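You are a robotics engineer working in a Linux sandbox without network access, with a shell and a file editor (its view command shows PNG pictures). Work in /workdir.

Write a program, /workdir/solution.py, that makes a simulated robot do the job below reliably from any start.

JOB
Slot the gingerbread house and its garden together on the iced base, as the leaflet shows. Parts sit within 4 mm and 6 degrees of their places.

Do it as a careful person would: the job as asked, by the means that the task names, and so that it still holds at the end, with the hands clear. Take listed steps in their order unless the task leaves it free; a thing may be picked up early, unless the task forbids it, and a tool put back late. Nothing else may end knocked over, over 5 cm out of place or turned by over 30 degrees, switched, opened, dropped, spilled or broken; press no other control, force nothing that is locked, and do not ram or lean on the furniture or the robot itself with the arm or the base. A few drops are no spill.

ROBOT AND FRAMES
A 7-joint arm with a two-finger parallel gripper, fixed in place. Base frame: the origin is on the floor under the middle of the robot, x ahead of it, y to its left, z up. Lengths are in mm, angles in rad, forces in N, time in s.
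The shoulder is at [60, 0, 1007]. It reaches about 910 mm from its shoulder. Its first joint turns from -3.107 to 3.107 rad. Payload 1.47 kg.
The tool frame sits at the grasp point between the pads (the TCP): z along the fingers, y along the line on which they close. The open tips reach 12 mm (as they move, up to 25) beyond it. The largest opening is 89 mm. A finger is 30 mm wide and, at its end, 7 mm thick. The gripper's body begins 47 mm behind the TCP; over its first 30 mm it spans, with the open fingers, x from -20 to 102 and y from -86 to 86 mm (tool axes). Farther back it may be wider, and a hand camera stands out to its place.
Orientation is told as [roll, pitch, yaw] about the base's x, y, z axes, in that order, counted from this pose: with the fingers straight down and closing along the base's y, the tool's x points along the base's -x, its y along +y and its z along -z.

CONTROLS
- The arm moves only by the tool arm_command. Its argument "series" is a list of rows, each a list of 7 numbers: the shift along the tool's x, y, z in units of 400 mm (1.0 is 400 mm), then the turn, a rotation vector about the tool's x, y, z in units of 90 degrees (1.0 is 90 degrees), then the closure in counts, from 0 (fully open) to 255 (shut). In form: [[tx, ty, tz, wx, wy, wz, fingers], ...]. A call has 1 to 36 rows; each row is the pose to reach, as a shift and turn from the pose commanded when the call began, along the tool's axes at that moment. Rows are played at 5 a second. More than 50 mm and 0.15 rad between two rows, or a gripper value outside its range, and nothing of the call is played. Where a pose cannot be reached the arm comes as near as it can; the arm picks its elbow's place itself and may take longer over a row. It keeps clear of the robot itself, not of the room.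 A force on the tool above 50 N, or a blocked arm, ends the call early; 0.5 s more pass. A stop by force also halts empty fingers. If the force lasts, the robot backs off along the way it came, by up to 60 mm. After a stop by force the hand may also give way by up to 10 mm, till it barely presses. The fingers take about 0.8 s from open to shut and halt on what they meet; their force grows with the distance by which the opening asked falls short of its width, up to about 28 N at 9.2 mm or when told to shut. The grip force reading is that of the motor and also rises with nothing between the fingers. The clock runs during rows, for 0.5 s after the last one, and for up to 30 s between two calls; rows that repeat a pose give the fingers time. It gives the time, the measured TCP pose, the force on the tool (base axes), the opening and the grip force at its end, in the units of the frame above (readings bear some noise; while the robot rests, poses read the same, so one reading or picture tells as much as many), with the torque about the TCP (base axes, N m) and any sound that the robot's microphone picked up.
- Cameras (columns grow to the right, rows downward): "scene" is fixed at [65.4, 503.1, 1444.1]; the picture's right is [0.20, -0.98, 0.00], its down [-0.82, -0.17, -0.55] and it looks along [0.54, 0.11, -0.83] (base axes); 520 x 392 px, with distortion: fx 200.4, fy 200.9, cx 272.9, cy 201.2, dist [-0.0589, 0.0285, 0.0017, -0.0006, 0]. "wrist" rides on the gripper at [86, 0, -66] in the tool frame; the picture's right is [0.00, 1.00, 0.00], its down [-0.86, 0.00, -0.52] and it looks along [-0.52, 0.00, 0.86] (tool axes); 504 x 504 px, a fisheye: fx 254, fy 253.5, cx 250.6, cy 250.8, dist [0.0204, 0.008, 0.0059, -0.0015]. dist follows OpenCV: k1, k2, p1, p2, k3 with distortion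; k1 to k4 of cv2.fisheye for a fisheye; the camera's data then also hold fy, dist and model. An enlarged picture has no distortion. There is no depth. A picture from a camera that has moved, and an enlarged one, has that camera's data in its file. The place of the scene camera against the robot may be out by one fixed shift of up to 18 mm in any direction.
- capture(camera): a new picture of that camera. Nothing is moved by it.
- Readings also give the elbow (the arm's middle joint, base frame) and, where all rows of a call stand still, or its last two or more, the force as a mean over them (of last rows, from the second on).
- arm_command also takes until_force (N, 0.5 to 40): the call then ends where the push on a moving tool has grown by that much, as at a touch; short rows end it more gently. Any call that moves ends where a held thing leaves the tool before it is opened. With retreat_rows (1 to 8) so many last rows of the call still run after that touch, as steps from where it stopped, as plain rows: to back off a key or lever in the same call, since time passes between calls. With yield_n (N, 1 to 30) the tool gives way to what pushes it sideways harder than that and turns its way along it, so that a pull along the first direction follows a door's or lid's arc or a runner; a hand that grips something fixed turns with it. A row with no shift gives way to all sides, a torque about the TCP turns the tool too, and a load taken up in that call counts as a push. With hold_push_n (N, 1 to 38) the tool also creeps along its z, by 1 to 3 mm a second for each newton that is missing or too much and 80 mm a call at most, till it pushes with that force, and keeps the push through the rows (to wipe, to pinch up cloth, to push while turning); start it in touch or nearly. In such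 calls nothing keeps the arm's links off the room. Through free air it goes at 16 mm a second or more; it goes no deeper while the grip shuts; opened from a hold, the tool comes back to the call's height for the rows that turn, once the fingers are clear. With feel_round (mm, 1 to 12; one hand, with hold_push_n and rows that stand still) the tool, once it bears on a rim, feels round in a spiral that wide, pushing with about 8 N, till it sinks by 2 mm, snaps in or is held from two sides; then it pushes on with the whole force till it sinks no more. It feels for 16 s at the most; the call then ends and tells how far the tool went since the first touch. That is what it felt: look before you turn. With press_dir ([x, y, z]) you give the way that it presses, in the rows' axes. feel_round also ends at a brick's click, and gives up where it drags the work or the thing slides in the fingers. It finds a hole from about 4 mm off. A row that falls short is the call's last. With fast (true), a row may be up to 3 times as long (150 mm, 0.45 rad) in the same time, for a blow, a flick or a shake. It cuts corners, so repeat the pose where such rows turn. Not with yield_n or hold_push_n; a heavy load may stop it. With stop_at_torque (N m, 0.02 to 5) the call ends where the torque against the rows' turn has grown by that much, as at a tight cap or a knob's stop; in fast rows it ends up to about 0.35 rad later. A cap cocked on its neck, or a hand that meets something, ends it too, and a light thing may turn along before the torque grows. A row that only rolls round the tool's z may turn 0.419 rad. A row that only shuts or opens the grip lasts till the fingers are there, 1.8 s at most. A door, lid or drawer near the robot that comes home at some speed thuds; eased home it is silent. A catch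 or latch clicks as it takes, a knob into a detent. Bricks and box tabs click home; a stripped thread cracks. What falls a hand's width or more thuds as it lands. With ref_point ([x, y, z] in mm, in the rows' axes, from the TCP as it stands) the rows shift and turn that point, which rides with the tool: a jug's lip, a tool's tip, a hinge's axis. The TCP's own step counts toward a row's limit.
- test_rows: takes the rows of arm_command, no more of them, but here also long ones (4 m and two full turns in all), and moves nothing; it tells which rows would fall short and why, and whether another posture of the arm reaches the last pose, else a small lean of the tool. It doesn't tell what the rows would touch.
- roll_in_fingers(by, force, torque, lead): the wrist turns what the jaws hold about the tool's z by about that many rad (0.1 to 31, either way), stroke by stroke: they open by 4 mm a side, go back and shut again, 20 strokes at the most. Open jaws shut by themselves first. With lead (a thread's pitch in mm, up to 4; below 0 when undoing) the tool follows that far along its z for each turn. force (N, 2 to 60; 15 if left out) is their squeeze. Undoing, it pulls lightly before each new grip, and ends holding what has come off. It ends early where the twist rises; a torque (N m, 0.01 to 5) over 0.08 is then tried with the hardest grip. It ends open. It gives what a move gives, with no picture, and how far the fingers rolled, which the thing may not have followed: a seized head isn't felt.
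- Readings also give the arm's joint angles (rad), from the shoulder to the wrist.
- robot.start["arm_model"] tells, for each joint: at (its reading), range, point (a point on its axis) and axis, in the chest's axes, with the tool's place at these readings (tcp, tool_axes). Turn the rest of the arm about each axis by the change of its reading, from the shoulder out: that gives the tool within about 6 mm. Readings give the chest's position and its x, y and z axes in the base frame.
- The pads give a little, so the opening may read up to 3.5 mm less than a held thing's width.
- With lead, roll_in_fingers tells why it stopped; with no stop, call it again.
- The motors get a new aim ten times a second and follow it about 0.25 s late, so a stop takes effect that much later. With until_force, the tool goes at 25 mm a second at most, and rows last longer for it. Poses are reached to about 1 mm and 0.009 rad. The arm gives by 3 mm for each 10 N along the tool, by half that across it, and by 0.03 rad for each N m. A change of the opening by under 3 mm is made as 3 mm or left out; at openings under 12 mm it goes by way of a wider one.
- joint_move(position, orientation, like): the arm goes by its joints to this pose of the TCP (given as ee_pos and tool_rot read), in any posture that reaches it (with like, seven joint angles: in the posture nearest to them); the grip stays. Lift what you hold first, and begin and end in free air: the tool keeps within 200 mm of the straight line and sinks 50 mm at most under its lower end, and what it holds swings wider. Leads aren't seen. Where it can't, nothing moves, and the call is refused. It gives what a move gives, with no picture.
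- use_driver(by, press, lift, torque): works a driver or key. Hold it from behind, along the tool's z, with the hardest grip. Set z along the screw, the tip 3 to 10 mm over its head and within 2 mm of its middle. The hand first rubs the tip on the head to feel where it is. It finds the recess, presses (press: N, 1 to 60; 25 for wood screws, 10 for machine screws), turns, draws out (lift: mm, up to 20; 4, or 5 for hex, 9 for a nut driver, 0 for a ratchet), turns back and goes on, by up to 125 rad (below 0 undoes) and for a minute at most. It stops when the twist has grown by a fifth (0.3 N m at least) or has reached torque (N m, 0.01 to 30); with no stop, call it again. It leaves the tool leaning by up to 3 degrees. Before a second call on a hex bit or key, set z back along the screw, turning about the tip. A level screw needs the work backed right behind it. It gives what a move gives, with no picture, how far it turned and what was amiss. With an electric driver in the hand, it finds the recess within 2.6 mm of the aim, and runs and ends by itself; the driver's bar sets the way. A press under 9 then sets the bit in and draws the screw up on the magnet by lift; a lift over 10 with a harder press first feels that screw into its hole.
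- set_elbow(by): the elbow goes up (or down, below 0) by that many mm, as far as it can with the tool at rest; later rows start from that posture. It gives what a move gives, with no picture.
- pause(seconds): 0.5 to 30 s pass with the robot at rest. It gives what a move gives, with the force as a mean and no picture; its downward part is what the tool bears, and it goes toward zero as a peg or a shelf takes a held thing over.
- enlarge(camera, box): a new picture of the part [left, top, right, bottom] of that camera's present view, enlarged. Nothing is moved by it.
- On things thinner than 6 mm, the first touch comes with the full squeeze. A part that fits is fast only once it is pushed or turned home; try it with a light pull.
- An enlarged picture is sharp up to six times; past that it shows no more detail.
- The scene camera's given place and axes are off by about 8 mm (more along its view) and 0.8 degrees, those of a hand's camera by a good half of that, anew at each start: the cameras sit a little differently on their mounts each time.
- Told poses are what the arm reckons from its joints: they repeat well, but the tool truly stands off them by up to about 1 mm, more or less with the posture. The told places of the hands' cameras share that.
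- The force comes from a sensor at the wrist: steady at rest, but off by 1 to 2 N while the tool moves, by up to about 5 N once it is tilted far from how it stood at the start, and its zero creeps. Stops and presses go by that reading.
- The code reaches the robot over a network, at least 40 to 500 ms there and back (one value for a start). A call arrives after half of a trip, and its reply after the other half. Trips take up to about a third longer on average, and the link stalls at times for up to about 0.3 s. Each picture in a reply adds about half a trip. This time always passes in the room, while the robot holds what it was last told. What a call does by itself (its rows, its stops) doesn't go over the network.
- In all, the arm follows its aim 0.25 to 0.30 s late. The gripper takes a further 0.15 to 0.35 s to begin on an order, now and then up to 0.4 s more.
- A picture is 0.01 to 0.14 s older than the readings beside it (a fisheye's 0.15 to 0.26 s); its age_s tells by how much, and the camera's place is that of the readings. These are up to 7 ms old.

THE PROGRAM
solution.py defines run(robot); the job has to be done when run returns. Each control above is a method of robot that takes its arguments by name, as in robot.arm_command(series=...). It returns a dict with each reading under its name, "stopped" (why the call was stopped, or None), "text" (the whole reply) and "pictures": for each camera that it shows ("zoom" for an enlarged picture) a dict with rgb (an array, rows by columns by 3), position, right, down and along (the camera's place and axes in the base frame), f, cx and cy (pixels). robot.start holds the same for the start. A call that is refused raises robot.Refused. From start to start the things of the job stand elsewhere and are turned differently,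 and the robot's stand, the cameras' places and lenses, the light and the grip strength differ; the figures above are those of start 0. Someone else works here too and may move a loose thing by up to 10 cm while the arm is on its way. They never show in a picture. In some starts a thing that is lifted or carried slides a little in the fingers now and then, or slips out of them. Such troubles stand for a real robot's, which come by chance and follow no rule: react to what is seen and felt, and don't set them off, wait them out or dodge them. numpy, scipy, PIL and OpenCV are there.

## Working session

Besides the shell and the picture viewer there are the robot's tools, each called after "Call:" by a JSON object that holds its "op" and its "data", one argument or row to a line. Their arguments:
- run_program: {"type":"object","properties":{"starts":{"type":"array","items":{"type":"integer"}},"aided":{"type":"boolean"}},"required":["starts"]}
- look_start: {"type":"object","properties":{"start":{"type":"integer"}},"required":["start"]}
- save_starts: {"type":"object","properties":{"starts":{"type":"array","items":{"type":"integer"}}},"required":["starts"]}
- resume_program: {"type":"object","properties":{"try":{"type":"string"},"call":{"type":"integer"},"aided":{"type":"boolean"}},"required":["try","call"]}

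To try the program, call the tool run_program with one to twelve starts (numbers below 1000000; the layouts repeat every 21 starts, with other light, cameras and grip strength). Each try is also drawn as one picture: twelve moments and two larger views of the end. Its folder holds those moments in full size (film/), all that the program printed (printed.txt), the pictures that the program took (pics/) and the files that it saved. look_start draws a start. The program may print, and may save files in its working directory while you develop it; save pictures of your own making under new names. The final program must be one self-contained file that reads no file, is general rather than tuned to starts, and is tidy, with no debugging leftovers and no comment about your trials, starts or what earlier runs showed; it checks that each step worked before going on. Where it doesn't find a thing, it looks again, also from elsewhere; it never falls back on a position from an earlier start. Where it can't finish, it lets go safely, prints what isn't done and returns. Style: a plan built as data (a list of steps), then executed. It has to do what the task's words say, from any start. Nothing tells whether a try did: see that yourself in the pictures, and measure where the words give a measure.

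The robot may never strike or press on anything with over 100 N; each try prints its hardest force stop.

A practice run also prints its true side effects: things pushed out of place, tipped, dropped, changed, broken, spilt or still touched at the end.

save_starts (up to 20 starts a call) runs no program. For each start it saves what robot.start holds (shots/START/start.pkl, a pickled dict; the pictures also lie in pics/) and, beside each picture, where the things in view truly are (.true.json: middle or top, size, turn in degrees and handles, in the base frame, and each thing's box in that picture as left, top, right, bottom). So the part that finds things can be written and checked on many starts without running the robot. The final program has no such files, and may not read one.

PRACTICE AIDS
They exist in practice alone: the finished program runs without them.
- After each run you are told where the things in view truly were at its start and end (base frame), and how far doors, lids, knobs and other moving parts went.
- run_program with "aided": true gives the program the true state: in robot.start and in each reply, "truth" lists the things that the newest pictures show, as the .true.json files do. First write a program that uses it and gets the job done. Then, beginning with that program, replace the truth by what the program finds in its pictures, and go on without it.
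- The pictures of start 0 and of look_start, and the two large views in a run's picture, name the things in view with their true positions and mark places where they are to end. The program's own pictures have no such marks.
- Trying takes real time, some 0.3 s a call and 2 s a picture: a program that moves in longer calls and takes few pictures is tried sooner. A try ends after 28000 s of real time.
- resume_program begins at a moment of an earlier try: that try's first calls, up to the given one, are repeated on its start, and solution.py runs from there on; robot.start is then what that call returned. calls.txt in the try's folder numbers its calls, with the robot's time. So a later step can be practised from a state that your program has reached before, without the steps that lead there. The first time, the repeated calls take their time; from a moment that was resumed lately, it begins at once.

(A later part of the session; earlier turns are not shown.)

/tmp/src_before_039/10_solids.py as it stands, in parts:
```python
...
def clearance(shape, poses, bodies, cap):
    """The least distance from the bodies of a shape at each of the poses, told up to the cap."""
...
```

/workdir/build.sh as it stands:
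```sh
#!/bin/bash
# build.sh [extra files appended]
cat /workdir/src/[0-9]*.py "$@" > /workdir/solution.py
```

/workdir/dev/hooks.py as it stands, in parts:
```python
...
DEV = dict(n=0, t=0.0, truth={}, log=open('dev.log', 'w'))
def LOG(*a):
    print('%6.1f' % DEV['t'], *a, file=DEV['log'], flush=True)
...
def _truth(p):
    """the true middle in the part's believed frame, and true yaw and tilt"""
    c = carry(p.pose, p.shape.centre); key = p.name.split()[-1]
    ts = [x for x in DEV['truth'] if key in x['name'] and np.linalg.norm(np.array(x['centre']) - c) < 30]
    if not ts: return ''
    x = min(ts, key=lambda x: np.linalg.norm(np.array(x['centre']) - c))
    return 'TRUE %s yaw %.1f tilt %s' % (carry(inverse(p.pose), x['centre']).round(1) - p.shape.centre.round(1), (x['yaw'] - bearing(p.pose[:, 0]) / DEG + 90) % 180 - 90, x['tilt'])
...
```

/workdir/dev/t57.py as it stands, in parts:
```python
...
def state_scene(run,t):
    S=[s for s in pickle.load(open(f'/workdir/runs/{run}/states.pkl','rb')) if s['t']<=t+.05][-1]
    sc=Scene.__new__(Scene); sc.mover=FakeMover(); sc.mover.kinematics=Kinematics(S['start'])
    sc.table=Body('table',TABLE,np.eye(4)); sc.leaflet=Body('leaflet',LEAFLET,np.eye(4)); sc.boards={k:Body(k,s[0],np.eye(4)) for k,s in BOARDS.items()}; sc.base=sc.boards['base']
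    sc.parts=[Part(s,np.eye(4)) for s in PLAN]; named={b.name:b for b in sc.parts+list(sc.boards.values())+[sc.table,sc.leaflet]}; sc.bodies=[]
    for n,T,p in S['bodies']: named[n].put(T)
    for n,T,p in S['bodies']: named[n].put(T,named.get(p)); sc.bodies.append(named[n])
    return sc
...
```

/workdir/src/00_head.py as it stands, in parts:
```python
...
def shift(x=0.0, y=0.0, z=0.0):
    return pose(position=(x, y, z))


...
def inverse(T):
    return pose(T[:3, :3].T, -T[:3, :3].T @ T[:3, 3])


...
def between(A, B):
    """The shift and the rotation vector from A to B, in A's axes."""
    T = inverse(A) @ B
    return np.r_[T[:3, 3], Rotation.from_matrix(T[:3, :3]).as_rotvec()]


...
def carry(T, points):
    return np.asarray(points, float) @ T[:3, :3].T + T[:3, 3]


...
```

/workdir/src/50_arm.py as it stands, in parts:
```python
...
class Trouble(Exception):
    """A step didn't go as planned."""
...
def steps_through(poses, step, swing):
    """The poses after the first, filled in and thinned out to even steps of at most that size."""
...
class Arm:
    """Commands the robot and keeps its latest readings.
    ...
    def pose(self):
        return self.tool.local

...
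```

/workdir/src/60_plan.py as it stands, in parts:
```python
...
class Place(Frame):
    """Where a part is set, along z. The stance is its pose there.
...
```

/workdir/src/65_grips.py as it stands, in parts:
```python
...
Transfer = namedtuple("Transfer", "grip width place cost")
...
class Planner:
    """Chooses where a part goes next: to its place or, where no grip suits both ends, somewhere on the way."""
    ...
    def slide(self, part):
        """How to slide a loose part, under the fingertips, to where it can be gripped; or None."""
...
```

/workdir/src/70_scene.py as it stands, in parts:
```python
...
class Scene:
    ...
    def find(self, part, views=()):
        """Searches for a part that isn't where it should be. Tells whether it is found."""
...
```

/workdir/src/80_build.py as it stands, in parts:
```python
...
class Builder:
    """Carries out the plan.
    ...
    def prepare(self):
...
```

View /workdir/v/a.png

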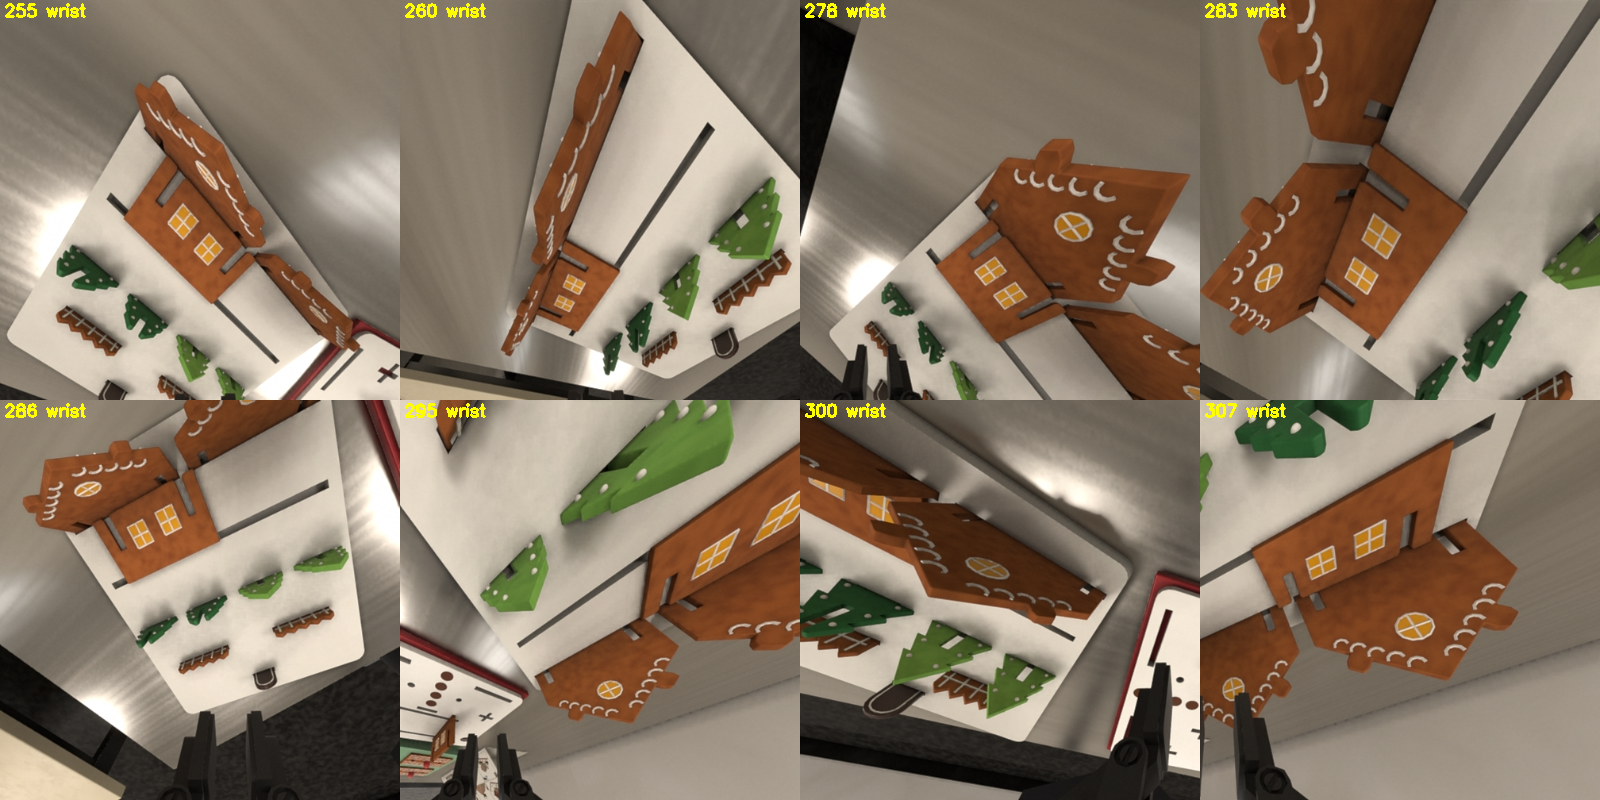

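```bash
cd /workdir; awk '$1>310 && $1<470' runs/043_start16/dev.log | grep -v SHORT | grep -v 'grip None' | cut -c1-200 | head -90; ls runs/043_start16 | grep -v fit | head -20
```

```text
 310.8   fit052 1.1s rack 462/0.87 door 82/0.75 back_gable 314/0.94 front_gable 467/0.88 left_dark_tree_half 156/0.83 right_dark_tree_half 91/0.81 left_light_tree_half 27/0.88 right_fence 90/0.88
 310.8         front gable [-0.31  0.54  0.17 -6.27  0.02 -0.07] 
 310.8         rack [ 0.57  0.59  0.   -0.01 -0.    0.01] 
 310.8         Frame [-0.09 -0.17  0.21  0.01  0.04 -0.04] 
 310.8   examined True [-166.7 -335.3   -2.8   -5.4   -3.9   72.1] 
 310.8   inspected front gable False
 310.8   grip (array([ 60., -18.,  31.]), array([-1.,  0., -0.]), 'lean 0 0 cost 11.9', 'w', np.float64(62.0), 'to', array([ -39., -211.,    1.])) 0.1s
 310.8   SLIDE plan (array([139.,   0., -19.,   0.,   0.,   0.]), 'lean 20')
 316.4   route [-0.  0.  0.] [0. 0. 0.] 0.1s
 320.7   fit053 0.1s right_side_wall 137/0.98
 320.7         Frame [-0.1  -0.18  0.    0.   -0.    0.07] 
 320.7   measured True 
 322.8   fit054 0.1s right_side_wall 130/0.97
 322.8         Frame [ 0.38 -0.16  0.01 -0.    0.    0.02] 
 322.8   measured True 
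 326.2   guarded True None [-0.4, 0.4, 0.5]
 328.6   guarded True None [-0.7, -0.1, 2.4]
 331.0   pushed True 8 [241.89 716.42 794.05] [-0.9 -1.9  6.1]
 337.7   pushed True 30 [268.29 650.72 793.75] [-2.4  3.7  6.4]
 343.7   pushed True 26 [296.09 585.72 789.05] [-1.9  4.1  6.3]
 345.9   route [-0.  0. 35.] [0. 0. 0.] 0.2s
 349.2   route [0. 0. 0.] [-0. -0.  0.] 0.1s
 355.3   fit055 0.2s right_side_wall 0/0.00
 355.3         right side wall [0. 0. 0. 0. 0. 0.] 
 355.3   fit056 0.2s right_side_wall 0/0.00
 355.3         right side wall [0. 0. 0. 0. 0. 0.] 
 355.3   fit057 0.2s right_side_wall 0/0.00
 355.3         right side wall [0. 0. 0. 0. 0. 0.] 
 355.3   fit058 0.2s right_side_wall 0/0.00
 355.3         right side wall [0. 0. 0. 0. 0. 0.] 
 355.3   fit059 0.2s right_side_wall 0/0.00
 355.3         right side wall [0. 0. 0. 0. 0. 0.] 
 355.3   fit060 0.2s right_side_wall 0/0.00
 355.3         right side wall [0. 0. 0. 0. 0. 0.] 
 355.3   examined False [-249.4   83.7    9.7  -88.9   14.1  -14.6] 
 355.3 TROUBLE the right side wall didn't slide along
 359.0   route [-0.  0.  0.] [-0.  0.  0.] 0.1s
 363.9   route [-0.  0.  0.] [0. 0. 0.] 0.2s
 372.8   fit061 0.2s right_side_wall 513/0.92
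 372.8         Frame [ 0.48 -0.19  2.14  0.81 -0.33  0.15] 
 372.8   fit062 0.2s right_side_wall 282/0.44
 372.8         Frame [-8.17  0.44 -3.42  1.68 10.22 -0.2 ] 
 372.8   fit063 0.2s right_side_wall 277/0.45
 372.8         Frame [ 0.63  0.36  0.72 -1.74  1.16 -0.02] 
 372.8   fit064 0.2s right_side_wall 197/0.40
 372.8         Frame [-0.09 -0.6  -0.39  0.09 -0.54 -0.57] 
 372.8   fit065 0.2s right_side_wall 67/0.16
 372.8         Frame [-0.59 -0.68 -1.87 -3.59  2.84 -2.43] 
 372.8   fit066 0.2s right_side_wall 67/0.12
 372.8         Frame [-4.63  1.05 -1.23  5.11  2.43 -1.73] 
 372.8   fit067 0.2s right_side_wall 110/0.30
 372.8         Frame [-1.92 -0.47  1.97  2.71  1.69 -0.66] 
 372.8   fit068 0.2s right_side_wall 72/0.11
 372.8         Frame [ 0.03 -2.45 -2.43 -4.47  4.61 -0.04] 
 372.8   fit069 0.2s right_side_wall 128/0.32
 372.8         Frame [1.97 4.11 3.23 0.25 4.28 2.3 ] 
 372.8   fit070 0.2s 
 372.8         Frame [0. 0. 0. 0. 0. 0.] 
 372.8   fit071 0.2s right_side_wall 509/0.92
 372.8         Frame [ 0.02 -0.05  0.01  0.19  0.   -0.02] 
 372.8   fit072 0.2s right_side_wall 382/0.68
 372.8         Frame [ 0.17  0.36 -0.09  1.45 -0.1   0.53] 
 372.8   fit073 0.2s right_side_wall 511/0.92
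 372.8         Frame [-0.01  0.02  0.   -0.07 -0.    0.  ] 
 372.8   fit074 0.2s right_side_wall 382/0.68
 372.8         Frame [-0.17 -0.36 -0.09 -1.45  0.1   0.53] 
 372.8   RECOGNISE (np.True_, np.True_) [292. 583. 767.] [236.9 712.7 762.1] [ 0.    1.   -0.02] 
 372.8   route [0. 0. 0.] [0. 0. 0.] 0.2s
 390.0   route [ 0. -0.  0.] [-0.  0.  0.] 0.2s
 395.2   fit075 0.2s right_side_wall 481/0.98
 395.2         right side wall [ 0.08 -1.03  0.46 -1.05 -0.03 -0.38] 
 395.2   examined True [ 376.7 -144.8   11.    89.2  -13.9  -13.9] 
 395.2   route [0. 0. 0.] [0. 0. 0.] 0.2s
 398.7   fit076 0.9s rack 458/0.87 door 119/0.83 back_gable 71/0.79 front_gable 175/0.79 left_dark_tree_half 95/0.80 right_dark_tree_half 59/0.64 left_light_tree_half 94/0.88 right_light_tree_half 100
 398.7         rack [-0.38  0.78 -0.02  0.03 -0.    0.  ] 
 398.7   misfits rack []
 398.7   grip (array([-60.,  18.,  31.]), array([1., 0., 0.]), 'lean 0 0 cost 11.2', 'w', np.float64(62.0), 'to', array([ -39., -211.,    2.])) 0.4s
 398.7   SLIDE plan (array([-139.,   -0.,  -20.,    0.,    0.,    0.]), 'lean 20')
 406.4   route [-0.  0.  0.] [0. 0. 0.] 0.2s
 414.5   fit077 0.1s right_side_wall 242/0.99
 414.5         Frame [-0.37  0.13 -0.    0.    0.   -0.03] 
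 414.5   measured True 
 416.6   fit078 0.1s right_side_wall 233/0.99
 416.6         Frame [-0.29 -0.89 -0.01  0.    0.    0.03] 
 416.6   measured True 
 420.1   guarded True None [-0.3, 0.0, -0.1]
 422.4   guarded True None [-0.7, 0.1, 0.3]
 424.8   pushed True 8 [241.02 715.2  793.35] [-1.7 -1.1  5.3]
 431.5   pushed True 30 [270.62 645.   788.25] [-0.4  0.   0.5]
 437.5   pushed True 26 [293.22 591.31 787.85] [-2.   3.7  6.4]
calls.txt
dev.log
film
film.png
looks.pkl
pics
printed.txt
solution.py
states.pkl
```

```bash
cd /workdir; cat src/50_arm.py; cat src/20_shapes.py
```

```text
# ---------------------------------------------------------------------------------------------
# The arm
# ---------------------------------------------------------------------------------------------

FINGERS_DOWN = pose(np.diag([-1.0, 1.0, -1.0]))


class Trouble(Exception):
    """A step didn't go as planned."""


class Kinematics:
    """Forward and inverse kinematics, for many postures at once."""

    def __init__(self, start):
        model = start["arm_model"]
        chest = pose(np.array(start["chest axes"]).T, start["chest position"])
        self.zero = np.array(model["at"])
        self.low, self.high = np.array(model["range"]).T + [[0.15], [-0.15]]
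        self.low[0], self.high[0] = -2.3, 2.3
        self.points = carry(chest, model["point"])
        self.axes = unit(np.array(model["axis"]) @ chest[:3, :3].T)
        self.tool = pose(Rotation.from_matrix(chest[:3, :3] @ np.array(model["tool_axes"]).T).as_matrix(),
                         carry(chest, model["tcp"]))

    def forward(self, joints):
        """The tool's pose in each posture, and a point on each joint's axis with its direction."""
        turns = Rotation.from_rotvec((self.axes * (joints - self.zero)[..., None]).reshape(-1, 3))
        turns = turns.as_matrix().reshape(-1, 7, 3, 3)
        R, t = np.tile(np.eye(3), (len(joints), 1, 1)), np.zeros((len(joints), 3))
        points, axes = [], []
        for k in range(7):
            points.append(R @ self.points[k] + t)
            axes.append(R @ self.axes[k])
            R = R @ turns[:, k]
            t = points[-1] - R @ self.points[k]
        moves = np.tile(np.eye(4), (len(joints), 1, 1))
        moves[:, :3, :3], moves[:, :3, 3] = R, t
        return moves @ self.tool, np.stack(points, 1), np.stack(axes, 1)

    def solve(self, poses, joints):
        """Postures for the poses, found from the given ones, and by how much each misses."""
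        for k in range(30):
            tools, points, axes = self.forward(joints)
            tcp = tools[:, :3, 3]
            turns = Rotation.from_matrix(poses[:, :3, :3] @ tools[:, :3, :3].transpose(0, 2, 1)).as_rotvec()
            error = np.concatenate([poses[:, :3, 3] - tcp, 200 * turns], 1)
            miss = np.linalg.norm(error, axis=1)
            loose = ((joints > self.low) & (joints < self.high)) | (k % 4 == 0)
            J = np.concatenate([np.cross(axes, tcp[:, None] - points), 200 * axes], 2)
            J *= (loose * (1, 1, 0.3, 1, 1, 1, 1))[..., None]
            damped = J.transpose(0, 2, 1) @ J + (20 + 5 * miss)[:, None, None] * np.eye(6)
            step = (J @ np.linalg.solve(damped, error[..., None]))[..., 0] * (1, 1, 0.3, 1, 1, 1, 1)
            step *= np.minimum(1, 0.6 / (np.abs(step).max(1, keepdims=True) + 1e-9))
            joints = np.clip(joints + step, self.low, self.high)
        return joints, miss

    def outward(self, point):
        return unit((point - self.points[1]) * (1, 1, 0))

    def swivel(self, joints):
        """How far the elbow is swung away from its highest place."""
        shoulder, elbow, wrist = self.forward(joints[None])[1][0, 1::2]
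        upright, arm = (unit(np.cross(wrist - shoulder, v)) for v in (Z, elbow - shoulder))
        return np.arccos(np.clip(upright @ arm, -1, 1))

    def stretch(self, poses):
        """How far the wrist has to be from the shoulder, at least, for each pose."""
        wrist = carry(inverse(self.tool), self.points[5])
        shoulder = ((self.points[1] - poses[..., :3, 3])[..., None, :] @ poses[..., :3, :3])[..., 0, :]
        return np.hypot(np.linalg.norm(shoulder[..., :2], axis=-1) - np.hypot(*wrist[:2]), shoulder[..., 2] - wrist[2])

    def strain(self, poses):
        """What it costs to reach that far, or that near: infinite where out of reach."""
        stretch = self.stretch(poses)
        cost = 4 * ramp(stretch, 610, 645) ** 2 + 10 * ramp(-stretch, -340, -210) ** 2
        return np.where((stretch > 210) & (stretch < 642), cost, np.inf)

    def postures(self, poses):
        """The elbow-up posture for each pose, and how awkward it is: infinite where out of reach.

        A wrist that is all but straight may flip over, so such poses count as out of reach.
        """
        poses = np.reshape(poses, (-1, 4, 4))
        seeds = np.tile([0, 0.3, 0, 1.6, 0, 1.2, 0], (len(poses), 3, 1))
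        seeds[..., 0] = bearing(self.outward(poses[:, :3, 3]).T)[:, None]
        seeds[..., 6] = (-2.1, 0, 2.1)
        joints, miss = self.solve(poses.repeat(3, 0), seeds.reshape(-1, 7))
        awkward = (2 * ramp(np.abs(joints[:, 6]), 2.5, 2.9) + 7 * ramp(-joints[:, 5], -0.6, -0.15) ** 2
                   + 4 * ramp(np.abs(joints[:, 4]), 1.0, 2.0) + joints[:, 2] ** 2)
        sound = (miss < 2) & (joints[:, 5] > 0.15) & (np.abs(joints[:, 4]) < 2)
        awkward = np.where(sound, awkward, np.inf).reshape(-1, 3) + self.strain(poses)[:, None]
        return joints.reshape(-1, 3, 7)[np.arange(len(poses)), awkward.argmin(1)], awkward.min(1)


def tool_turn(yaw, lean=0.0, towards=0.0):
    """The tool with its camera side to the bearing yaw and its fingers leaning towards another."""
    return turn((np.sin(towards), -np.cos(towards), 0), lean) @ turn(Z, yaw + np.pi) @ FINGERS_DOWN


def yaw_and_lean(T):
    """Splits the tool's turn into a yaw and a lean that follows it, as a rotation vector."""
    lean = unit(np.cross(-Z, T[:3, 2])) * np.arccos(np.clip(-T[2, 2], -1, 1))
    return bearing((turn(lean, -1) @ T)[:3, 0]), lean


def steps_through(poses, step, swing):
    """The poses after the first, filled in and thinned out to even steps of at most that size."""
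    moves = np.array([between(A, B) for A, B in zip(poses, poses[1:])])
    sizes = np.maximum(np.linalg.norm(moves[:, :3], axis=1) / step, np.linalg.norm(moves[:, 3:], axis=1) / swing)
    ends = np.cumsum(sizes + 1e-9)
    steps = []
    for along in np.linspace(0, ends[-1], int(np.ceil(ends[-1])) + 1)[1:]:
        k = min(np.searchsorted(ends, along), len(ends) - 1)
        steps.append(poses[k] @ twist(moves[k] * (1 - (ends[k] - along) / (sizes[k] + 1e-9))))
    return steps


class Arm:
    """Commands the robot and keeps its latest readings.

    Rows count from the pose last commanded, about which the readings scatter. That pose, the aim,
    is reckoned from the rows sent and from the mean of the readings since the last long move. The
    hand camera's pictures tell the tool's pose a little differently, and all poses go by them.
    """

    def __init__(self, robot):
        self.robot, self.kinematics, self.tool = robot, Kinematics(robot.start), Frame(np.eye(4))
        self.offset = np.eye(4)
        self.take(robot.start)
        self.closure = self.counts(self.opening)

    @property
    def pose(self):
        return self.tool.local

    def take(self, reply, aim=None):
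        angles, position = reply["tool_rot"], reply["ee_pos"]
        self.reading = pose(Rotation.from_euler("xyz", angles).as_matrix(), position) @ FINGERS_DOWN
        self.tool.local = self.reading @ self.offset
        self.wrench = np.array([reply["ft_force"], 1000 * np.array(reply["ft_torque"])])
        self.joints, self.opening = np.array(reply["joint angles"]), reply["gripper_width"]
        self.stopped, self.grip_force = reply.get("stopped"), reply["grip_force"]
        if aim is None or self.stopped or apart(aim, self.aim)[0] > 20 or apart(aim, self.pose)[0] > 2:
            self.aim, self.readings = self.pose, 1
        else:
            self.readings = min(self.readings + 1, 4)
            self.aim = aim @ twist(between(aim, self.pose) / self.readings)

    def sighted(self, T):
        """Takes up the tool's pose as a picture tells it."""
        offset = inverse(self.reading) @ T
        self.aim, self.offset, self.tool.local = self.aim @ inverse(self.offset) @ offset, offset, T

    @staticmethod
    def counts(opening):
        return int(np.interp(opening, [0, 22.4, 30, 47.3, 88.8], [255, 190, 170, 120, 0]))

    def send(self, poses, **options):
        """One call with a row for each pose. Tells whether nothing stopped it."""
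        scale = np.r_[[400] * 3, [np.pi / 2] * 3]
        rows = [(between(self.aim, T) / scale).tolist() + [self.closure] for T in poses]
        self.take(self.robot.arm_command(series=rows, **options), poses[-1])
        return not self.stopped

    def follow(self, poses, step=36.0, swing=0.12, **options):
        """Goes through the poses and comes to rest. Tells whether it got to the last one."""
        poses = list(poses)
        while poses:
            poses = steps_through([self.aim] + poses, step, swing)
            far = [apart(self.aim, T)[1] > 2.6 or apart(self.aim, T)[0] > 395 for T in poses[:34]] + [True]
            rows, poses = poses[:far.index(True)], poses[far.index(True):]
            if not self.send(rows + rows[-1:] * (0 if poses else 2), **options):
                return False
            if apart(self.pose, rows[-1])[0] > 8:
                return False
        return True

    def settle(self, T, away):
        """Goes to a pose close by. The arm ignores tiny steps, so it comes to it from a little way off."""
        aside = shift(*(2.5 * away)) @ T @ turn(T[:3, :3].T @ away, 1.25 * DEG)
        return self.send(steps_through([self.aim, aside], 8, 0.05) + [aside, T, T, T])

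    def fingers(self, opening):
        self.closure = self.counts(opening)
        aim, readings = self.aim, self.readings
        if self.send([aim]):
            self.aim, self.readings = aim, readings

    def pinch(self, width, squeeze, force=13):
        """Closes the fingers by the squeeze past a width, and anew, more tightly, till they press with about that force."""
        self.fingers(width - squeeze)
        for _ in range(2):
            if self.holds(width) and self.grip_force < force - 3:
                squeeze += (force - self.grip_force) / 2.6
                self.fingers(width + 2)
                self.fingers(width - squeeze)

    def holds(self, width):
        """Tells whether the fingers press on something of about that width."""
        return self.grip_force > 1 and max(3, width - 4.5) < self.opening < width + 2.5 and "left" not in str(self.stopped)

    def raise_elbow(self):
        with suppress(self.robot.Refused):
            self.take(self.robot.set_elbow(by=300))

    def is_tangled(self):
        joints = self.joints
        return joints[5] < 0.1 or np.abs(joints[[0, 4]]).max() > 2.45 or self.kinematics.swivel(joints) > 1.1

    def jump(self, T, joints):
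        """Goes to the pose by the joints. Tells whether it got there."""
        angles = Rotation.from_matrix((T @ FINGERS_DOWN)[:3, :3]).as_euler("xyz")
        try:
            self.take(self.robot.joint_move(position=T[:3, 3].tolist(), orientation=angles.tolist(),
                                            like=joints.tolist()))
        except self.robot.Refused:
            return False
        return apart(self.pose, T)[0] < 5

    def sweep(self, start, goal, windings):
        """Poses round the robot from the start to the goal, with whole turns added to the tool's yaw."""
        centre = self.kinematics.points[1] * (1, 1, 0)
        ends = []
        for T in (start, goal):
            x, y, z = T[:3, 3] - centre
            yaw, lean = yaw_and_lean(T)
            ends.append([np.hypot(x, y), np.arctan2(y, x), z, yaw, *lean])
        ends[1][3] = ends[0][3] + wrap(ends[1][3] - ends[0][3]) + 2 * np.pi * windings
        return [spot(*(centre + (radius * np.cos(angle), radius * np.sin(angle), z))) @ turn(lean, 1) @ tool_turn(yaw)
                for radius, angle, z, yaw, *lean in np.linspace(*ends, 25)]

    def windings(self, goal, joints):
        """The whole turns to add to the tool's yaw, so that the wrist ends as in that posture."""
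        yaws = np.unwrap([yaw_and_lean(T)[0] for T in self.kinematics.forward(np.linspace(self.joints, joints, 30))[0]])
        return round((yaws[-1] - yaws[0] - wrap(yaw_and_lean(goal)[0] - yaw_and_lean(self.pose)[0])) / (2 * np.pi))


# ---------------------------------------------------------------------------------------------
# The kit, and the hand
# ---------------------------------------------------------------------------------------------

BROWN, CHOCOLATE, DARK_GREEN, LIGHT_GREEN, RED, WHITE, MINT, ORANGE, PINK, INK, PLAIN = range(11)
BLACK = CHOCOLATE

THICK = 6.0
TAB = 13.0
PLAY = 1.2
BOARD = 20.0
DEPTH = 9.0
STOCK_DEPTH = 11.0
SLOPE = 40 * DEG
UPRIGHT = turn(X, np.pi / 2)
SIDEWAYS = pose(np.c_[Y, Z, X])


def plate(colour, half):
    """A flat part that stands on the origin, along x."""
    return Shape(prism(colour, mirrored(half), -THICK / 2, THICK / 2, frame=UPRIGHT))


def slot(length, x, y):
    return rectangle(length + 1.6, THICK + PLAY, x, y)


def slot_across(length, x, y):
    return rectangle(THICK + PLAY, length + 1.6, x, y)


def iced_base():
    holes = [slot(30, 0, -12), circle(12.25, -112, 70), slot(120, 0, 0), slot(120, 0, 80)]
    for side in (-1, 1):
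        holes += [slot_across(112, 45 * side, 40), slot(70, 78 * side, -94), circle(4.5, 34 * side, -58),
                  slot(30, 102 * side, -35), slot_across(30, 102 * side, -35)]
    return Shape(prism(WHITE, rectangle(268, 218, corner=15), -DEPTH, 0, holes, spacing=2, rims_only=True),
                 prism(PLAIN, rectangle(280, 230), -BOARD - 1, -DEPTH, spacing=5),
                 *(prism(BROWN, circle(8, 0, -32 - 21 * k), -0.5, 0.3) for k in range(4)))


def parts_rack():
    holes = [slot(30, 0, -235)] + [slot(length, side * x, y) for side in (-1, 1) for length, x, y in (
        (120, 66, 0), (112, 66, -60), (30, 34, -120), (30, 100, -120), (70, 66, -180))]
    outline = rectangle(272, 300, 0, -115, 12)
    return Shape(prism(WHITE, outline, -STOCK_DEPTH, 0, holes, spacing=3, rims_only=True),
                 prism(PLAIN, outline, -BOARD, -STOCK_DEPTH, spacing=8))


def chocolate_door():
    def arch(radius, foot):
        return np.r_[[(radius, foot)], circle(radius, 0, 34, 9, 0, np.pi), [(-radius, foot)]]

    outline, icing = np.r_[[(13.8, 0)], arch(15, 1.2), [(-13.8, 0)]], np.r_[arch(11.8, 11), arch(10.2, 11)[::-1]]
    return Shape(prism(CHOCOLATE, outline, -THICK / 2, THICK / 2, frame=UPRIGHT),
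                 *(prism(WHITE, icing, y, y + 0.5, frame=UPRIGHT) for y in (-3.1, 2.6)), gloss=0.3, clarity=0.8)


def candy_cane():
    shaft = [(3.7, z) for z in np.linspace(0, 52, 14)]
    solids = [lathe(PLAIN, shaft[::13], sides=16)]
    solids += [lathe(RED, shaft[k:k + 2], sides=16, spacing=1.1) for k in range(1, 13, 2)]
    crook = np.r_[circle(9, 9, 52, 8, np.pi, 0), [(18, 48)]]
    for colour, start, end in zip([RED, WHITE] * 4, crook, crook[1:]):
        frame = shift(start[0], 0, start[1]) @ turn(Y, np.arctan2(*(end - start)))
        solids.append(lathe(colour, [(4, 0), (4, np.linalg.norm(end - start))], frame, 16, 1.1))
    return Shape(*solids, clarity=0.55)


def sugar_snowman():
    return Shape(
        lathe(WHITE, [(11.5, 0), (11.5, 10), (14, 12.5), (15, 16.5), (14.2, 21.5), (12, 26), (9.5, 29)]),
        lathe(RED, [(10.2, 29), (10.8, 30.5), (10.2, 32)]),
        lathe(WHITE, [(9, 32), (10.6, 35), (11, 38), (10.4, 41.5), (8.5, 45)]),
        lathe(CHOCOLATE, [(11.7, 45), (11.7, 47)]),
        lathe(CHOCOLATE, [(7, 47), (7, 57)]),
        lathe(ORANGE, [(1.3, 10), (1.3, 15)], shift(z=38) @ UPRIGHT, 12, 0.7), gloss=0.7)


TREE = [(15, 0), (15, 12), (27, 12), (16.7, 31), (22.7, 31), (12.3, 49), (17.4, 49)]
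WALL = plate(BROWN, [(56, 0), (56, 62), (45, 62), (43.6, 59), (43.6, 31), (36.4, 31), (36.4, 59), (35, 62)])
GABLE = plate(BROWN, [(40, 0), (41.4, 3), (41.4, 32), (48.6, 32), (48.6, 3), (50, 0), (60, 0), (60, 58), (40.2, 74.6),
                      (45.3, 80.6), (46, 83.9), (38.3, 90.3), (35, 89.2), (30.2, 83), (0, 108.3)])
FENCE = plate(BROWN, [(33.8, 0), (35, 1.2), (35, 29.6), (28, 36.4), (21, 29.5), (14, 36.4), (7, 29.5), (0, 36.4)])
DARK_TREE = plate(DARK_GREEN, TREE + [(6.7, 66), (5, 66), (3.6, 63), (3.6, 33)])
LIGHT_TREE = plate(LIGHT_GREEN, [(3.6, 34.6), (3.6, 3), (5, 0)] + TREE + [(0, 76)])
ROOF = Shape(prism(BROWN, rectangle(90, 124), 0, THICK, [rectangle(16, 8.4, 0, y) for y in (-40, 40)]),
             lathe(RED, [(9, 6), (9, 16), (7.5, 20.5), (4.5, 23), (0.5, 24)]))
CHIMNEY = Shape(prism(BROWN, mirrored([(0, 11.5), (14.8, 0), (14.8, 38)]), -13, 13, frame=UPRIGHT),
                prism(WHITE, rectangle(31.4, 27.2, corner=1.5), 38, 40))
DOOR = chocolate_door()
CANE = candy_cane()
SNOWMAN = sugar_snowman()
BASE = iced_base()
RACK = parts_rack()
TRAY = Shape(prism(MINT, rectangle(271, 300, 0, -68, 12), -BOARD, 0, [circle(4.5, x, -113) for x in (-95.7, -35.7)],
                   spacing=3, rims_only=True))
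LEANING = turn(X, 60 * DEG)
LEAFLET = Shape(prism(PLAIN, rectangle(430, 305, 0, 150), -4, 4, frame=LEANING, spacing=4),
                prism(PLAIN, rectangle(430, 150, 0, 75), 0, 3, spacing=8))
TABLE = Shape(prism(PLAIN, rectangle(3000, 3000), -40, 0, spacing=3000))


def fingertip(opening):
    return np.interp(opening, [22, 47, 70, 89], [25, 23.5, 19, 12])


@lru_cache(maxsize=None)
def hand(opening):
    """The gripper, the hand camera and the wrist, in the tool frame."""
    pad, tip = opening / 2, fingertip(opening)
    knuckle = np.interp(opening, [0, 22, 47, 89], [53, 62, 73, 86])
    solids = [prism(BLACK, mirrored([(22, -45), (26, -52), (38, -110), (38, -165)]), -54, 54, frame=UPRIGHT, spacing=3),
              prism(BLACK, rectangle(24, 30, -47), -125, -82, spacing=3),
              lathe(BLACK, [(46, -300), (46, -165)], spacing=6)]
    for side in (-1, 1):
        links = [(pad + 1, tip - 40), (pad + 16, tip - 38), (pad + 22, tip - 44), (knuckle - 6, tip - 62),
                 (knuckle, tip - 68), (knuckle, tip - 80), (pad + 1, tip - 80)]
        solids += [prism(BLACK, rectangle(30, 7, 0, side * (pad + 3.5)), tip - 40, tip, spacing=3),
                   prism(BLACK, rectangle(20, 7, 0, side * (pad + 10.5)), tip - 45, tip - 8, spacing=3),
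                   prism(BLACK, np.multiply(links, (side, 1)), -18, 18, frame=SIDEWAYS, spacing=3)]
    camera = prism(BLACK, [(30, -135), (30, -100), (74, -66), (100, -62), (111, -75), (111, -110)], -18, 18,
                   frame=UPRIGHT, spacing=3)
    return Shape(*solids), Shape(*solids, camera)
```

```bash
cd /workdir; grep -H "pushed\|SLID\|didn't slide" runs/*/dev.log | cut -c6-150 | head -70
```

```text
036_start4/dev.log: 324.5   SLIDE plan None
036_start4/dev.log: 363.3   SLIDE plan None
036_start4/dev.log: 673.3   SLIDE plan None
036_start4/dev.log: 725.2   SLIDE plan None
036_start4/dev.log: 765.7   SLIDE plan None
036_start4/dev.log: 805.1   SLIDE plan None
036_start4/dev.log:1529.0   SLIDE plan (array([ 16.,  -0.,  41.,   0., -15.,  -0.]), 'lean 0')
036_start4/dev.log:1549.0   pushed True 8 [528.19 136.62 792.38] [-1.5 -0.8  4.5]
036_start4/dev.log:1553.0   pushed True 17 [543.73  98.85 791.78] [-1.3  1.   3.9]
036_start4/dev.log:1561.4 TROUBLE the left light tree half didn't slide along
036_start6/dev.log:2439.8   SLIDE plan None
036_start6/dev.log:2548.9   SLIDE plan None
036_start6/dev.log:4201.1   SLIDE plan None
036_start6/dev.log:4720.5   SLIDE plan (array([-11.,  -0.,   5.,   0.,   0.,   0.]), 'lean 0')
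036_start6/dev.log:4733.8   pushed True 8 [481.18 115.18 790.23] [-2.3  0.1  4.2]
036_start6/dev.log:4735.4   pushed True 5 [471.78 110.78 790.14] [0.1 0.6 3.6]
036_start6/dev.log:4743.9   SLID, off goal [ 0.2  1.8 -0.2 -0.  -0.1 -0. ]
037_start5/dev.log: 142.0   pushed True 8 [577.15 362.58 790.89] [-2.  -0.9  7.5]
037_start5/dev.log: 144.2   pushed True 8 [565.95 364.28 790.69] [2.6 0.4 7.2]
037_start5/dev.log: 164.3   pushed True 8 [563.34 364.83 790.81] [-0.7 -0.3  7.3]
037_start5/dev.log: 166.6   pushed True 8 [574.94 363.93 790.91] [-3.6  0.1  7.6]
037_start5/dev.log: 186.4   pushed True 8 [575.4  363.63 790.76] [-2.  -2.1  8.3]
037_start5/dev.log: 189.7   pushed True 13 [570.9  344.23 790.66] [-0.8  3.7  9.2]
037_start5/dev.log: 212.4   pushed True 8 [571.43 342.66 794.81] [-3.6 -2.1  8.3]
037_start5/dev.log: 214.7   pushed True 8 [584.23 342.16 795.01] [-5.2  1.   9.3]
037_start5/dev.log: 246.9   pushed True 8 [572.7  342.63 790.98] [-2.6 -0.5  7.8]
037_start5/dev.log: 249.7   pushed True 11 [571.95 344.65 790.98] [-2.1  0.9  8.3]
037_start5/dev.log: 342.4   pushed True 8 [523.35 133.06 791.57] [-0.2 -0.1  8. ]
037_start5/dev.log: 344.7   pushed True 8 [511.55 132.66 791.67] [3.4 0.5 7.6]
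037_start5/dev.log: 361.5   pushed True 8 [521.92 133.72 791.42] [-1.6  0.   8.8]
037_start5/dev.log: 363.7   pushed True 8 [535.52 133.02 791.52] [-1.9  0.6  6.9]
037_start5/dev.log: 390.6   pushed True 8 [522.66 133.4  791.68] [-0.6  0.   6. ]
037_start5/dev.log: 393.8   pushed True 13 [521.76 108.8  791.48] [-1.6  2.5  6.8]
037_start5/dev.log: 421.0   pushed True 8 [522.03 131.48 795.26] [-2.2  0.6  6.7]
037_start5/dev.log: 424.3   pushed True 13 [522.03 155.18 795.36] [-1.7 -2.5  7.2]
037_start5/dev.log: 450.8   pushed True 8 [522.01 133.55 795.06] [-4.2  0.3  9.8]
037_start5/dev.log: 453.1   pushed True 8 [511.91 133.55 795.46] [ 3.2 -0.1  6. ]
037_start5/dev.log: 472.6   pushed True 8 [526.32 133.52 795.35] [0.1 0.3 8.1]
037_start5/dev.log: 474.9   pushed True 8 [538.12 133.92 795.45] [-1.9  0.3  8.4]
037_start5/dev.log: 495.5   pushed True 8 [523.56 130.19 791.41] [-0.5  0.2  7.4]
037_start5/dev.log: 498.3   pushed True 11 [523.28 128.39 791.21] [-0.9  1.9  9. ]
037_start5/dev.log: 517.0   pushed True 8 [522.33 133.17 795.29] [-1.7  0.   8. ]
037_start5/dev.log: 519.9   pushed True 11 [522.55 133.1  795.29] [-1.8  0.1  9.7]
038_start23/dev.log: 652.6   SLIDE plan None
038_start23/dev.log: 714.8   SLIDE plan None
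038_start23/dev.log: 772.0   SLIDE plan None
038_start23/dev.log: 829.8   SLIDE plan None
038_start23/dev.log: 885.7   SLIDE plan None
039_start46/dev.log: 473.9   SLIDE plan (array([-51.,  -0., -41.,   0.,   0.,   0.]), 'lean 0')
039_start46/dev.log: 498.3   pushed True 8 [625.48 292.1  791.03] [-2.3 -0.6  5.8]
039_start46/dev.log: 504.4   pushed True 27 [660.78 236.4  791.03] [-1.4  1.6  5.2]
039_start46/dev.log: 516.1 TROUBLE the back gable didn't slide along
039_start52/dev.log: 476.2   SLIDE plan (array([ 17.,   0., -17.,   0.,   0.,   0.]), 'lean 0')
039_start52/dev.log: 498.6   pushed True 8 [195.26 656.02 791.34] [-1.1 -2.5  5.3]
039_start52/dev.log: 501.4   pushed True 10 [216.26 658.62 791.24] [-3.5 -1.6  5.7]
039_start52/dev.log: 514.7 TROUBLE the front gable didn't slide along
039_start52/dev.log:1930.5   SLIDE plan None
040_start73/dev.log: 991.5   SLIDE plan None
040_start73/dev.log:1124.0   SLIDE plan None
040_start73/dev.log:1204.6   SLIDE plan None
040_start73/dev.log:1287.7   SLIDE plan None
043_start16/dev.log: 310.8   SLIDE plan (array([139.,   0., -19.,   0.,   0.,   0.]), 'lean 20')
043_start16/dev.log: 331.0   pushed True 8 [241.89 716.42 794.05] [-0.9 -1.9  6.1]
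043_start16/dev.log: 337.7   pushed True 30 [268.29 650.72 793.75] [-2.4  3.7  6.4]
043_start16/dev.log: 343.7   pushed True 26 [296.09 585.72 789.05] [-1.9  4.1  6.3]
043_start16/dev.log: 355.3 TROUBLE the right side wall didn't slide along
043_start16/dev.log: 398.7   SLIDE plan (array([-139.,   -0.,  -20.,    0.,    0.,    0.]), 'lean 20')
043_start16/dev.log: 424.8   pushed True 8 [241.02 715.2  793.35] [-1.7 -1.1  5.3]
043_start16/dev.log: 431.5   pushed True 30 [270.62 645.   788.25] [-0.4  0.   0.5]
043_start16/dev.log: 437.5   pushed True 26 [293.22 591.31 787.85] [-2.   3.7  6.4]
```

```bash
cd /workdir; cat > dev/t62.py <<'E'
exec(open('/workdir/dev/t57.py').read().split("if __name__")[0])
sc=state_scene('043_start16',311); pl=Planner(sc); p=sc.parts[1]; rack=sc.boards['rack']
for b in [p]+sc.parts[3:5]: print(b.name, between(rack.pose,b.pose)[:3].round(1), (inverse(rack.pose)@b.pose)[:3,:3].round(2).tolist())
print(carry(inverse(rack.pose)@p.pose,[(-56,0,0),(56,0,0),(56,0,62),(-56,0,62)]).round(1))
r=pl.slide(p)
way=np.array(steps_through([p.pose,r.place.pose],4,.1))
for b in sc.parts[3:5]: print(b.name, clearance(p.shape,np.r_[[p.pose],way],[b],20).round(1))
print(carry(inverse(rack.pose),r.place.position)-carry(inverse(rack.pose),p.position))
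E
python3 dev/t62.py; cat dev/mkresume.py; tail -30 runs/043_start16/printed.txt | cut -c1-400
```

```text
right side wall [-47.7 -63.4   1.6] [[1.0, -0.0, 0.0], [-0.0, -0.0, 1.0], [-0.0, -1.0, -0.0]]
back gable [ 66.1  -0.4 -10.7] [[1.0, -0.0, -0.0], [0.0, 0.99, 0.12], [0.0, -0.12, 0.99]]
front gable [-66.3   0.5 -10.8] [[1.0, 0.0, 0.0], [-0.0, 0.99, 0.11], [-0.0, -0.11, 0.99]]
[[-103.7  -63.3    1.6]
 [   8.3  -63.5    1.6]
 [   8.4   -1.5    1.6]
 [-103.6   -1.3    1.6]]
back gable [-0.8 -0.4  0.2  0.8  1.3  1.8  2.4  2.9  3.4  4.   4.5  5.   5.5  6.1  6.6  7.2  7.7  8.2  8.7  9.3  9.8 10.3 10.9 11.4 12.  12.4 13.  13.5 14.  14.6 15.2 15.6 16.2 16.8 17.3 17.9 18.4]
front gable [-0.2  0.5  1.   1.5  2.1  2.6  3.1  3.7  4.2  4.7  5.3  5.8  6.3  6.9  7.4  7.9  8.5  9.   9.5 10.1 10.6 11.2 11.7 12.2 12.8 13.2 14.1 16.  18.2 20.  20.  20.  20.  20.  20.  20.  20. ]
[138.62 -19.58  -0.  ]
"""mkresume.py RUN t [RUN t ...]: writes dev/_state.py with the believed state at the first look after time t; prints the call to resume from"""
exec(open('/workdir/dev/S.py').read())
import base64
run,t=sys.argv[1],float(sys.argv[2])
start=run.split('start')[1]
if os.path.exists(f'/workdir/runs/{run}/states.pkl'):
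    S=min(pickle.load(open(f'/workdir/runs/{run}/states.pkl','rb')),key=lambda s:abs(s['t']-t))
else:
    L=looks(run); k=max(k for k,l in enumerate(L) if l['t']<=t+0.05)
    s0=pickle.load(open(f'/workdir/shots/{start}/start.pkl','rb'))
    cams={l['cam']:(l['camlocal'],l['gains']) for l in L[:k+2]}
    calls=[l.split() for l in open(f'/workdir/runs/{run}/calls.txt')]
    S=dict(t=t,bodies=L[k+1]['bodies'],cams=cams,start={k:s0[k] for k in ('arm_model','chest axes','chest position')},call=max(int(c[0]) for c in calls if float(c[1])<=t+0.05))
open('/workdir/dev/_state.py','w').write('import pickle, base64\nSTATE = pickle.loads(base64.b64decode(%r))\n'%base64.b64encode(pickle.dumps(S)))
print('resume at call',S['call'],'t',S['t'])
FAILED right side wall
Not in place: right side wall, back gable, front gable, left roof panel, right roof panel, chimney.
```

```bash
cd /workdir; python3 dev/mkresume.py 043_start16 310.8; cat > dev/b44.py <<'E'

def _trial(self):
    self.prepare(); sc, pl, arm = self.scene, self.planner, self.arm
    p, rack = sc.parts[1], sc.boards['rack']
    for move, push in (((0, -10, 0), 2), ((-15, 0, 0), 6), ((0, -10, 0), 6), ((15, 0, 0), 6), ((0, -10, 0), 3)):
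        goal = shift(*rack.pose[:3, :3] @ move) @ p.pose
        way = np.array(steps_through([p.pose, goal], 8, 0.1))
        press = pl.press(p, way)
        LOG('TRIAL', move, push, press and press[0][:3, 3], between(rack.pose, p.pose)[:3])
        if not press: continue
        DEV['push'] = push
        try: self.slide(p, Transfer(*press, Place(goal, None, 0), 0))
        except Trouble: sc.find(p)
        LOG('AFTER', between(rack.pose, p.pose)[:3], _truth(p))
    raise Trouble('end')
Builder.build = _trial
_send9 = Arm.send
def _send10(self, poses, **k):
    if 'hold_push_n' in k: k['hold_push_n'] = DEV['push']
    return _send9(self, poses, **k)
Arm.send = _send10
E
./build.sh dev/_state.py dev/hooks.py dev/b44.py
```

```text
resume at call 120 t 310.8
```

Call:
{"op": "resume_program", "data": {
  "try": "043_start16",
  "call": 120,
  "aided": true
}}

```text
start 16: the program ran to its end; ended at 511 s after 87 calls; force stops 0; side effects: none; picture: runs/044_start16/film.png
truly, at the start (base frame, mm): iced house base middle [395.0, 398.0, 750.0], turned -132.0 degrees; gingerbread side wall middle [204.0, 715.0, 780.0], turned -60.0 degrees; gingerbread gable middle [256.0, 745.0, 803.0], turned -60.0 degrees; dark tree half middle [135.0, 714.0, 782.0], turned -60.0 degrees; light tree half middle [203.0, 598.0, 787.0], turned -60.0 degrees; gingerbread fence middle [101.0, 654.0, 767.0], turned -60.0 degrees; gingerbread roof panel middle [626.0, 291.0, 772.0], turned -49.0 degrees; candy cane middle [526.0, 233.0, 782.0], turned -49.0 degrees; gingerbread side wall middle [271.0, 601.0, 780.0], turned -60.0 degrees; gingerbread gable middle [323.0, 631.0, 803.0], turned -60.0 degrees; dark tree half middle [168.0, 657.0, 782.0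], turned -60.0 degrees; light tree half middle [236.0, 541.0, 787.0], turned -60.0 degrees; gingerbread fence middle [167.0, 540.0, 767.0], turned -60.0 degrees; gingerbread roof panel middle [710.0, 194.0, 772.0], turned -49.0 degrees; candy cane middle [566.0, 188.0, 782.0], turned -49.0 degrees; chocolate door middle [86.0, 570.0, 773.0], turned -60.0 degrees
truly, at the end (base frame, mm): iced house base middle [395.0, 398.0, 750.0], turned -132.0 degrees; gingerbread side wall middle [233.0, 711.0, 763.0], turned -60.0 degrees; gingerbread gable middle [261.0, 748.0, 803.0], turned -60.0 degrees; dark tree half middle [135.0, 714.0, 782.0], turned -60.0 degrees; light tree half middle [203.0, 598.0, 787.0], turned -60.0 degrees; gingerbread fence middle [100.0, 654.0, 767.0], turned -60.0 degrees; gingerbread roof panel middle [626.0, 291.0, 772.0], turned -49.0 degrees; candy cane middle [526.0, 233.0, 782.0], turned -49.0 degrees; gingerbread side wall middle [454.0, 405.0, 783.0], turned 138.0 degrees; gingerbread gable middle [328.0, 634.0, 803.0], turned -60.0 degrees; dark tree half middle [168.0, 657.0, 782.0], turned -60.0 degrees; light tree half middle [236.0, 541.0, 787.0], turned -60.0 degrees; gingerbread fence middle [167.0, 540.0, 767.0], turned -60.0 degrees; gingerbread roof panel middle [710.0, 194.0, 772.0], turned -49.0 degrees; candy cane middle [566.0, 188.0, 782.0], turned -49.0 degrees; chocolate door middle [86.0, 570.0, 773.0], turned -60.0 degrees
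Stopped: end.
Not in place: right side wall, door, back gable, front gable, snowman, left roof panel, right roof panel, chimney, left dark tree half, right dark tree half, left light tree half, right light tree half, left candy cane, right candy cane, left fence, right fence.
```

```bash
cd /workdir; grep "TRIAL\|AFTER\|pushed\|TROUBLE\|examined" runs/044_start16/dev.log | cut -c1-200; cat dev/which.py dev/drops.py dev/b39.py
```

```text
 311.1 TRIAL (0, -10, 0) 2 [  0.04 -31.62  36.54] [-47.71 -63.42   1.65]
 327.4   pushed True 8 [243.83 717.81 794.23] [-0.2  0.3  2.2]
 329.4   pushed True 6 [232.73 711.71 794.33] [-0.1  0.4  0.6]
 342.0   examined True [-378.8  141.1   11.   -89.2   14.   -14. ] TRUE [ 1.  -0.7  0.3] yaw -0.5 tilt 90
 342.0 AFTER [-48.17 -67.69   3.01] TRUE [ 1.  -0.7  0.3] yaw -0.5 tilt 90
 342.0 TRIAL (-15, 0, 0) 6 [ -1.39 -31.62  36.37] [-48.17 -67.69   3.01]
 357.7   pushed True 8 [237.28 715.9  793.92] [-1.  -2.   6.5]
 359.8   pushed True 7 [230.28 728.4  793.72] [ 0.2 -2.2  5.6]
 370.1   examined True [-396.9  147.6   11.   -89.2   14.   -14. ] TRUE [20.1 -0.7 -0.3] yaw -0.5 tilt 90
 370.1 AFTER [-67.33 -67.05   3.01] TRUE [20.1 -0.7 -0.3] yaw -0.5 tilt 90
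 370.1 TRIAL (0, -10, 0) 6 [ -1.39 -31.62  36.37] [-67.33 -67.05   3.01]
 386.5   pushed True 8 [228.72 732.68 793.84] [-1.  -2.8  4.9]
 388.1   pushed True 4 [222.03 728.98 793.84] [1.8 1.7 4.6]
 398.3   examined False [-399.8  140.8   11.   -88.8   13.9  -14.2] TRUE [20.8 -0.3  7.1] yaw -0.4 tilt 90
 398.3 TROUBLE the right side wall didn't slide along
 432.0   examined True [-378.8  142.    11.   -89.2   13.8  -13.8] TRUE [ 1.3 -0.7 -0.5] yaw -0.8 tilt 90
 432.0 AFTER [-48.37 -66.89   3.01] TRUE [ 1.3 -0.7 -0.5] yaw -0.8 tilt 90
 432.0 TRIAL (15, 0, 0) 6 [  0.07 -31.62  36.54] [-48.37 -66.89   3.01]
 453.1   pushed True 8 [239.87 715.53 794.67] [-0.5 -2.4  6.2]
 455.1   pushed True 6 [244.07 704.94 794.76] [-0.9  2.7  4.9]
 468.1   examined True [-378.5  140.6   11.   -89.2   13.6  -13.6] TRUE [ 0.8 -0.7  0.7] yaw -1.0 tilt 90
 468.1 AFTER [-47.76 -68.07   3.01] TRUE [ 0.8 -0.7  0.7] yaw -1.0 tilt 90
 468.1 TRIAL (0, -10, 0) 3 [  0.1  -31.62  36.55] [-47.76 -68.07   3.01]
 489.6   pushed True 8 [239.61 715.06 794.41] [-1.1 -1.1  3.9]
 491.5   pushed True 6 [230.51 709.66 794.41] [1.5 0.9 3.3]
 504.4   examined True [-378.9  141.    11.   -89.2   13.9  -13.9] TRUE [ 0.6 -0.7 -0.4] yaw -0.6 tilt 90
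 504.4 AFTER [-48.24 -67.84   3.01] TRUE [ 0.6 -0.7 -0.4] yaw -0.6 tilt 90
 504.4 TROUBLE end

_TAB = {0: [455, 37, 1048], 1: [434, 306, 1012], 2: [268, 304, 1006], 3: [-37, 462, 1066], 4: [282, 231, 1002], 5: [179, 341, 1088], 6: [242, 392, 1017], 7: [447, 291, 1020], 8: [137, 434, 1083], 9: [454, 82, 1087], 10: [346, 143, 1065]}
def which(robot):
    return min(_TAB, key=lambda i: np.linalg.norm(np.subtract(_TAB[i], robot.start['ee_pos'])))

# ---- bench: lets each part go once on its way ----
DEV.update(limit=6500, dropped=set(), drop_steps=range(17), drop_span=(2.5, 6.5), seed=0)
_pick = Builder.pick
def _pick2(self, part, transfer):
    k = self.scene.parts.index(part)
    DEV['arm_drop'] = k if k in DEV['drop_steps'] and k not in DEV['dropped'] else None
    _pick(self, part, transfer)
Builder.pick = _pick2
_hold = Hold.__init__
def _hold2(self, *a):
    _hold(self, *a); k = DEV.get('arm_drop')
    if k is not None:
        rng = np.random.default_rng([k, DEV['seed'], int(abs(DEV['B'].arm.robot.start['chest position'][2] * 10 + DEV['B'].base.position[0] // 5))])
        DEV['drop_at'] = DEV['t'] + rng.uniform(*DEV['drop_span']); DEV['dropped'].add(k); DEV['arm_drop'] = None
Hold.__init__ = _hold2
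_getattr = _Robot.__getattr__
def _getattr2(s, name):
    g = _getattr(s, name)
    if name != 'arm_command': return g
    def h(**k):
        rows, arm = k['series'], DEV['B'].arm
        if DEV.get('drop_at') is None: return g(**k)
        j = max(int((DEV['drop_at'] - DEV['t']) / 0.2) - 2, 0)
        if j >= len(rows): return g(**k)
        DEV['drop_at'] = None
        if arm.grip_force < 1 or k.get('until_force'): return g(**k)
        g(series=rows[:j] + [r[:6] + [Arm.counts(arm.opening + 14)] for r in (rows + rows[-1:] * 5)[j:j + 5]])
        r = dict(g(series=[[0] * 6 + [arm.closure]] * 2)); r['stopped'] = 'INJECTED drop, left the tool'
        return r
    return h
_Robot.__getattr__ = _getattr2

_init3 = Builder.__init__
def _init4(self, robot):
    _init3(self, robot); n = which(robot)
    DEV['drop_steps'] = [[3, 13], [4, 14], [3, 14], [4, 13], [3, 11], [4, 13], [3, 14], [4, 12], [3, 13], [4, 14], [3, 13]][n]
    LOG('LAYOUT', n, DEV['drop_steps'])
Builder.__init__ = _init4
DEV.update(limit=2300, drop_span=(2.6, 4.0), seed=2)
```

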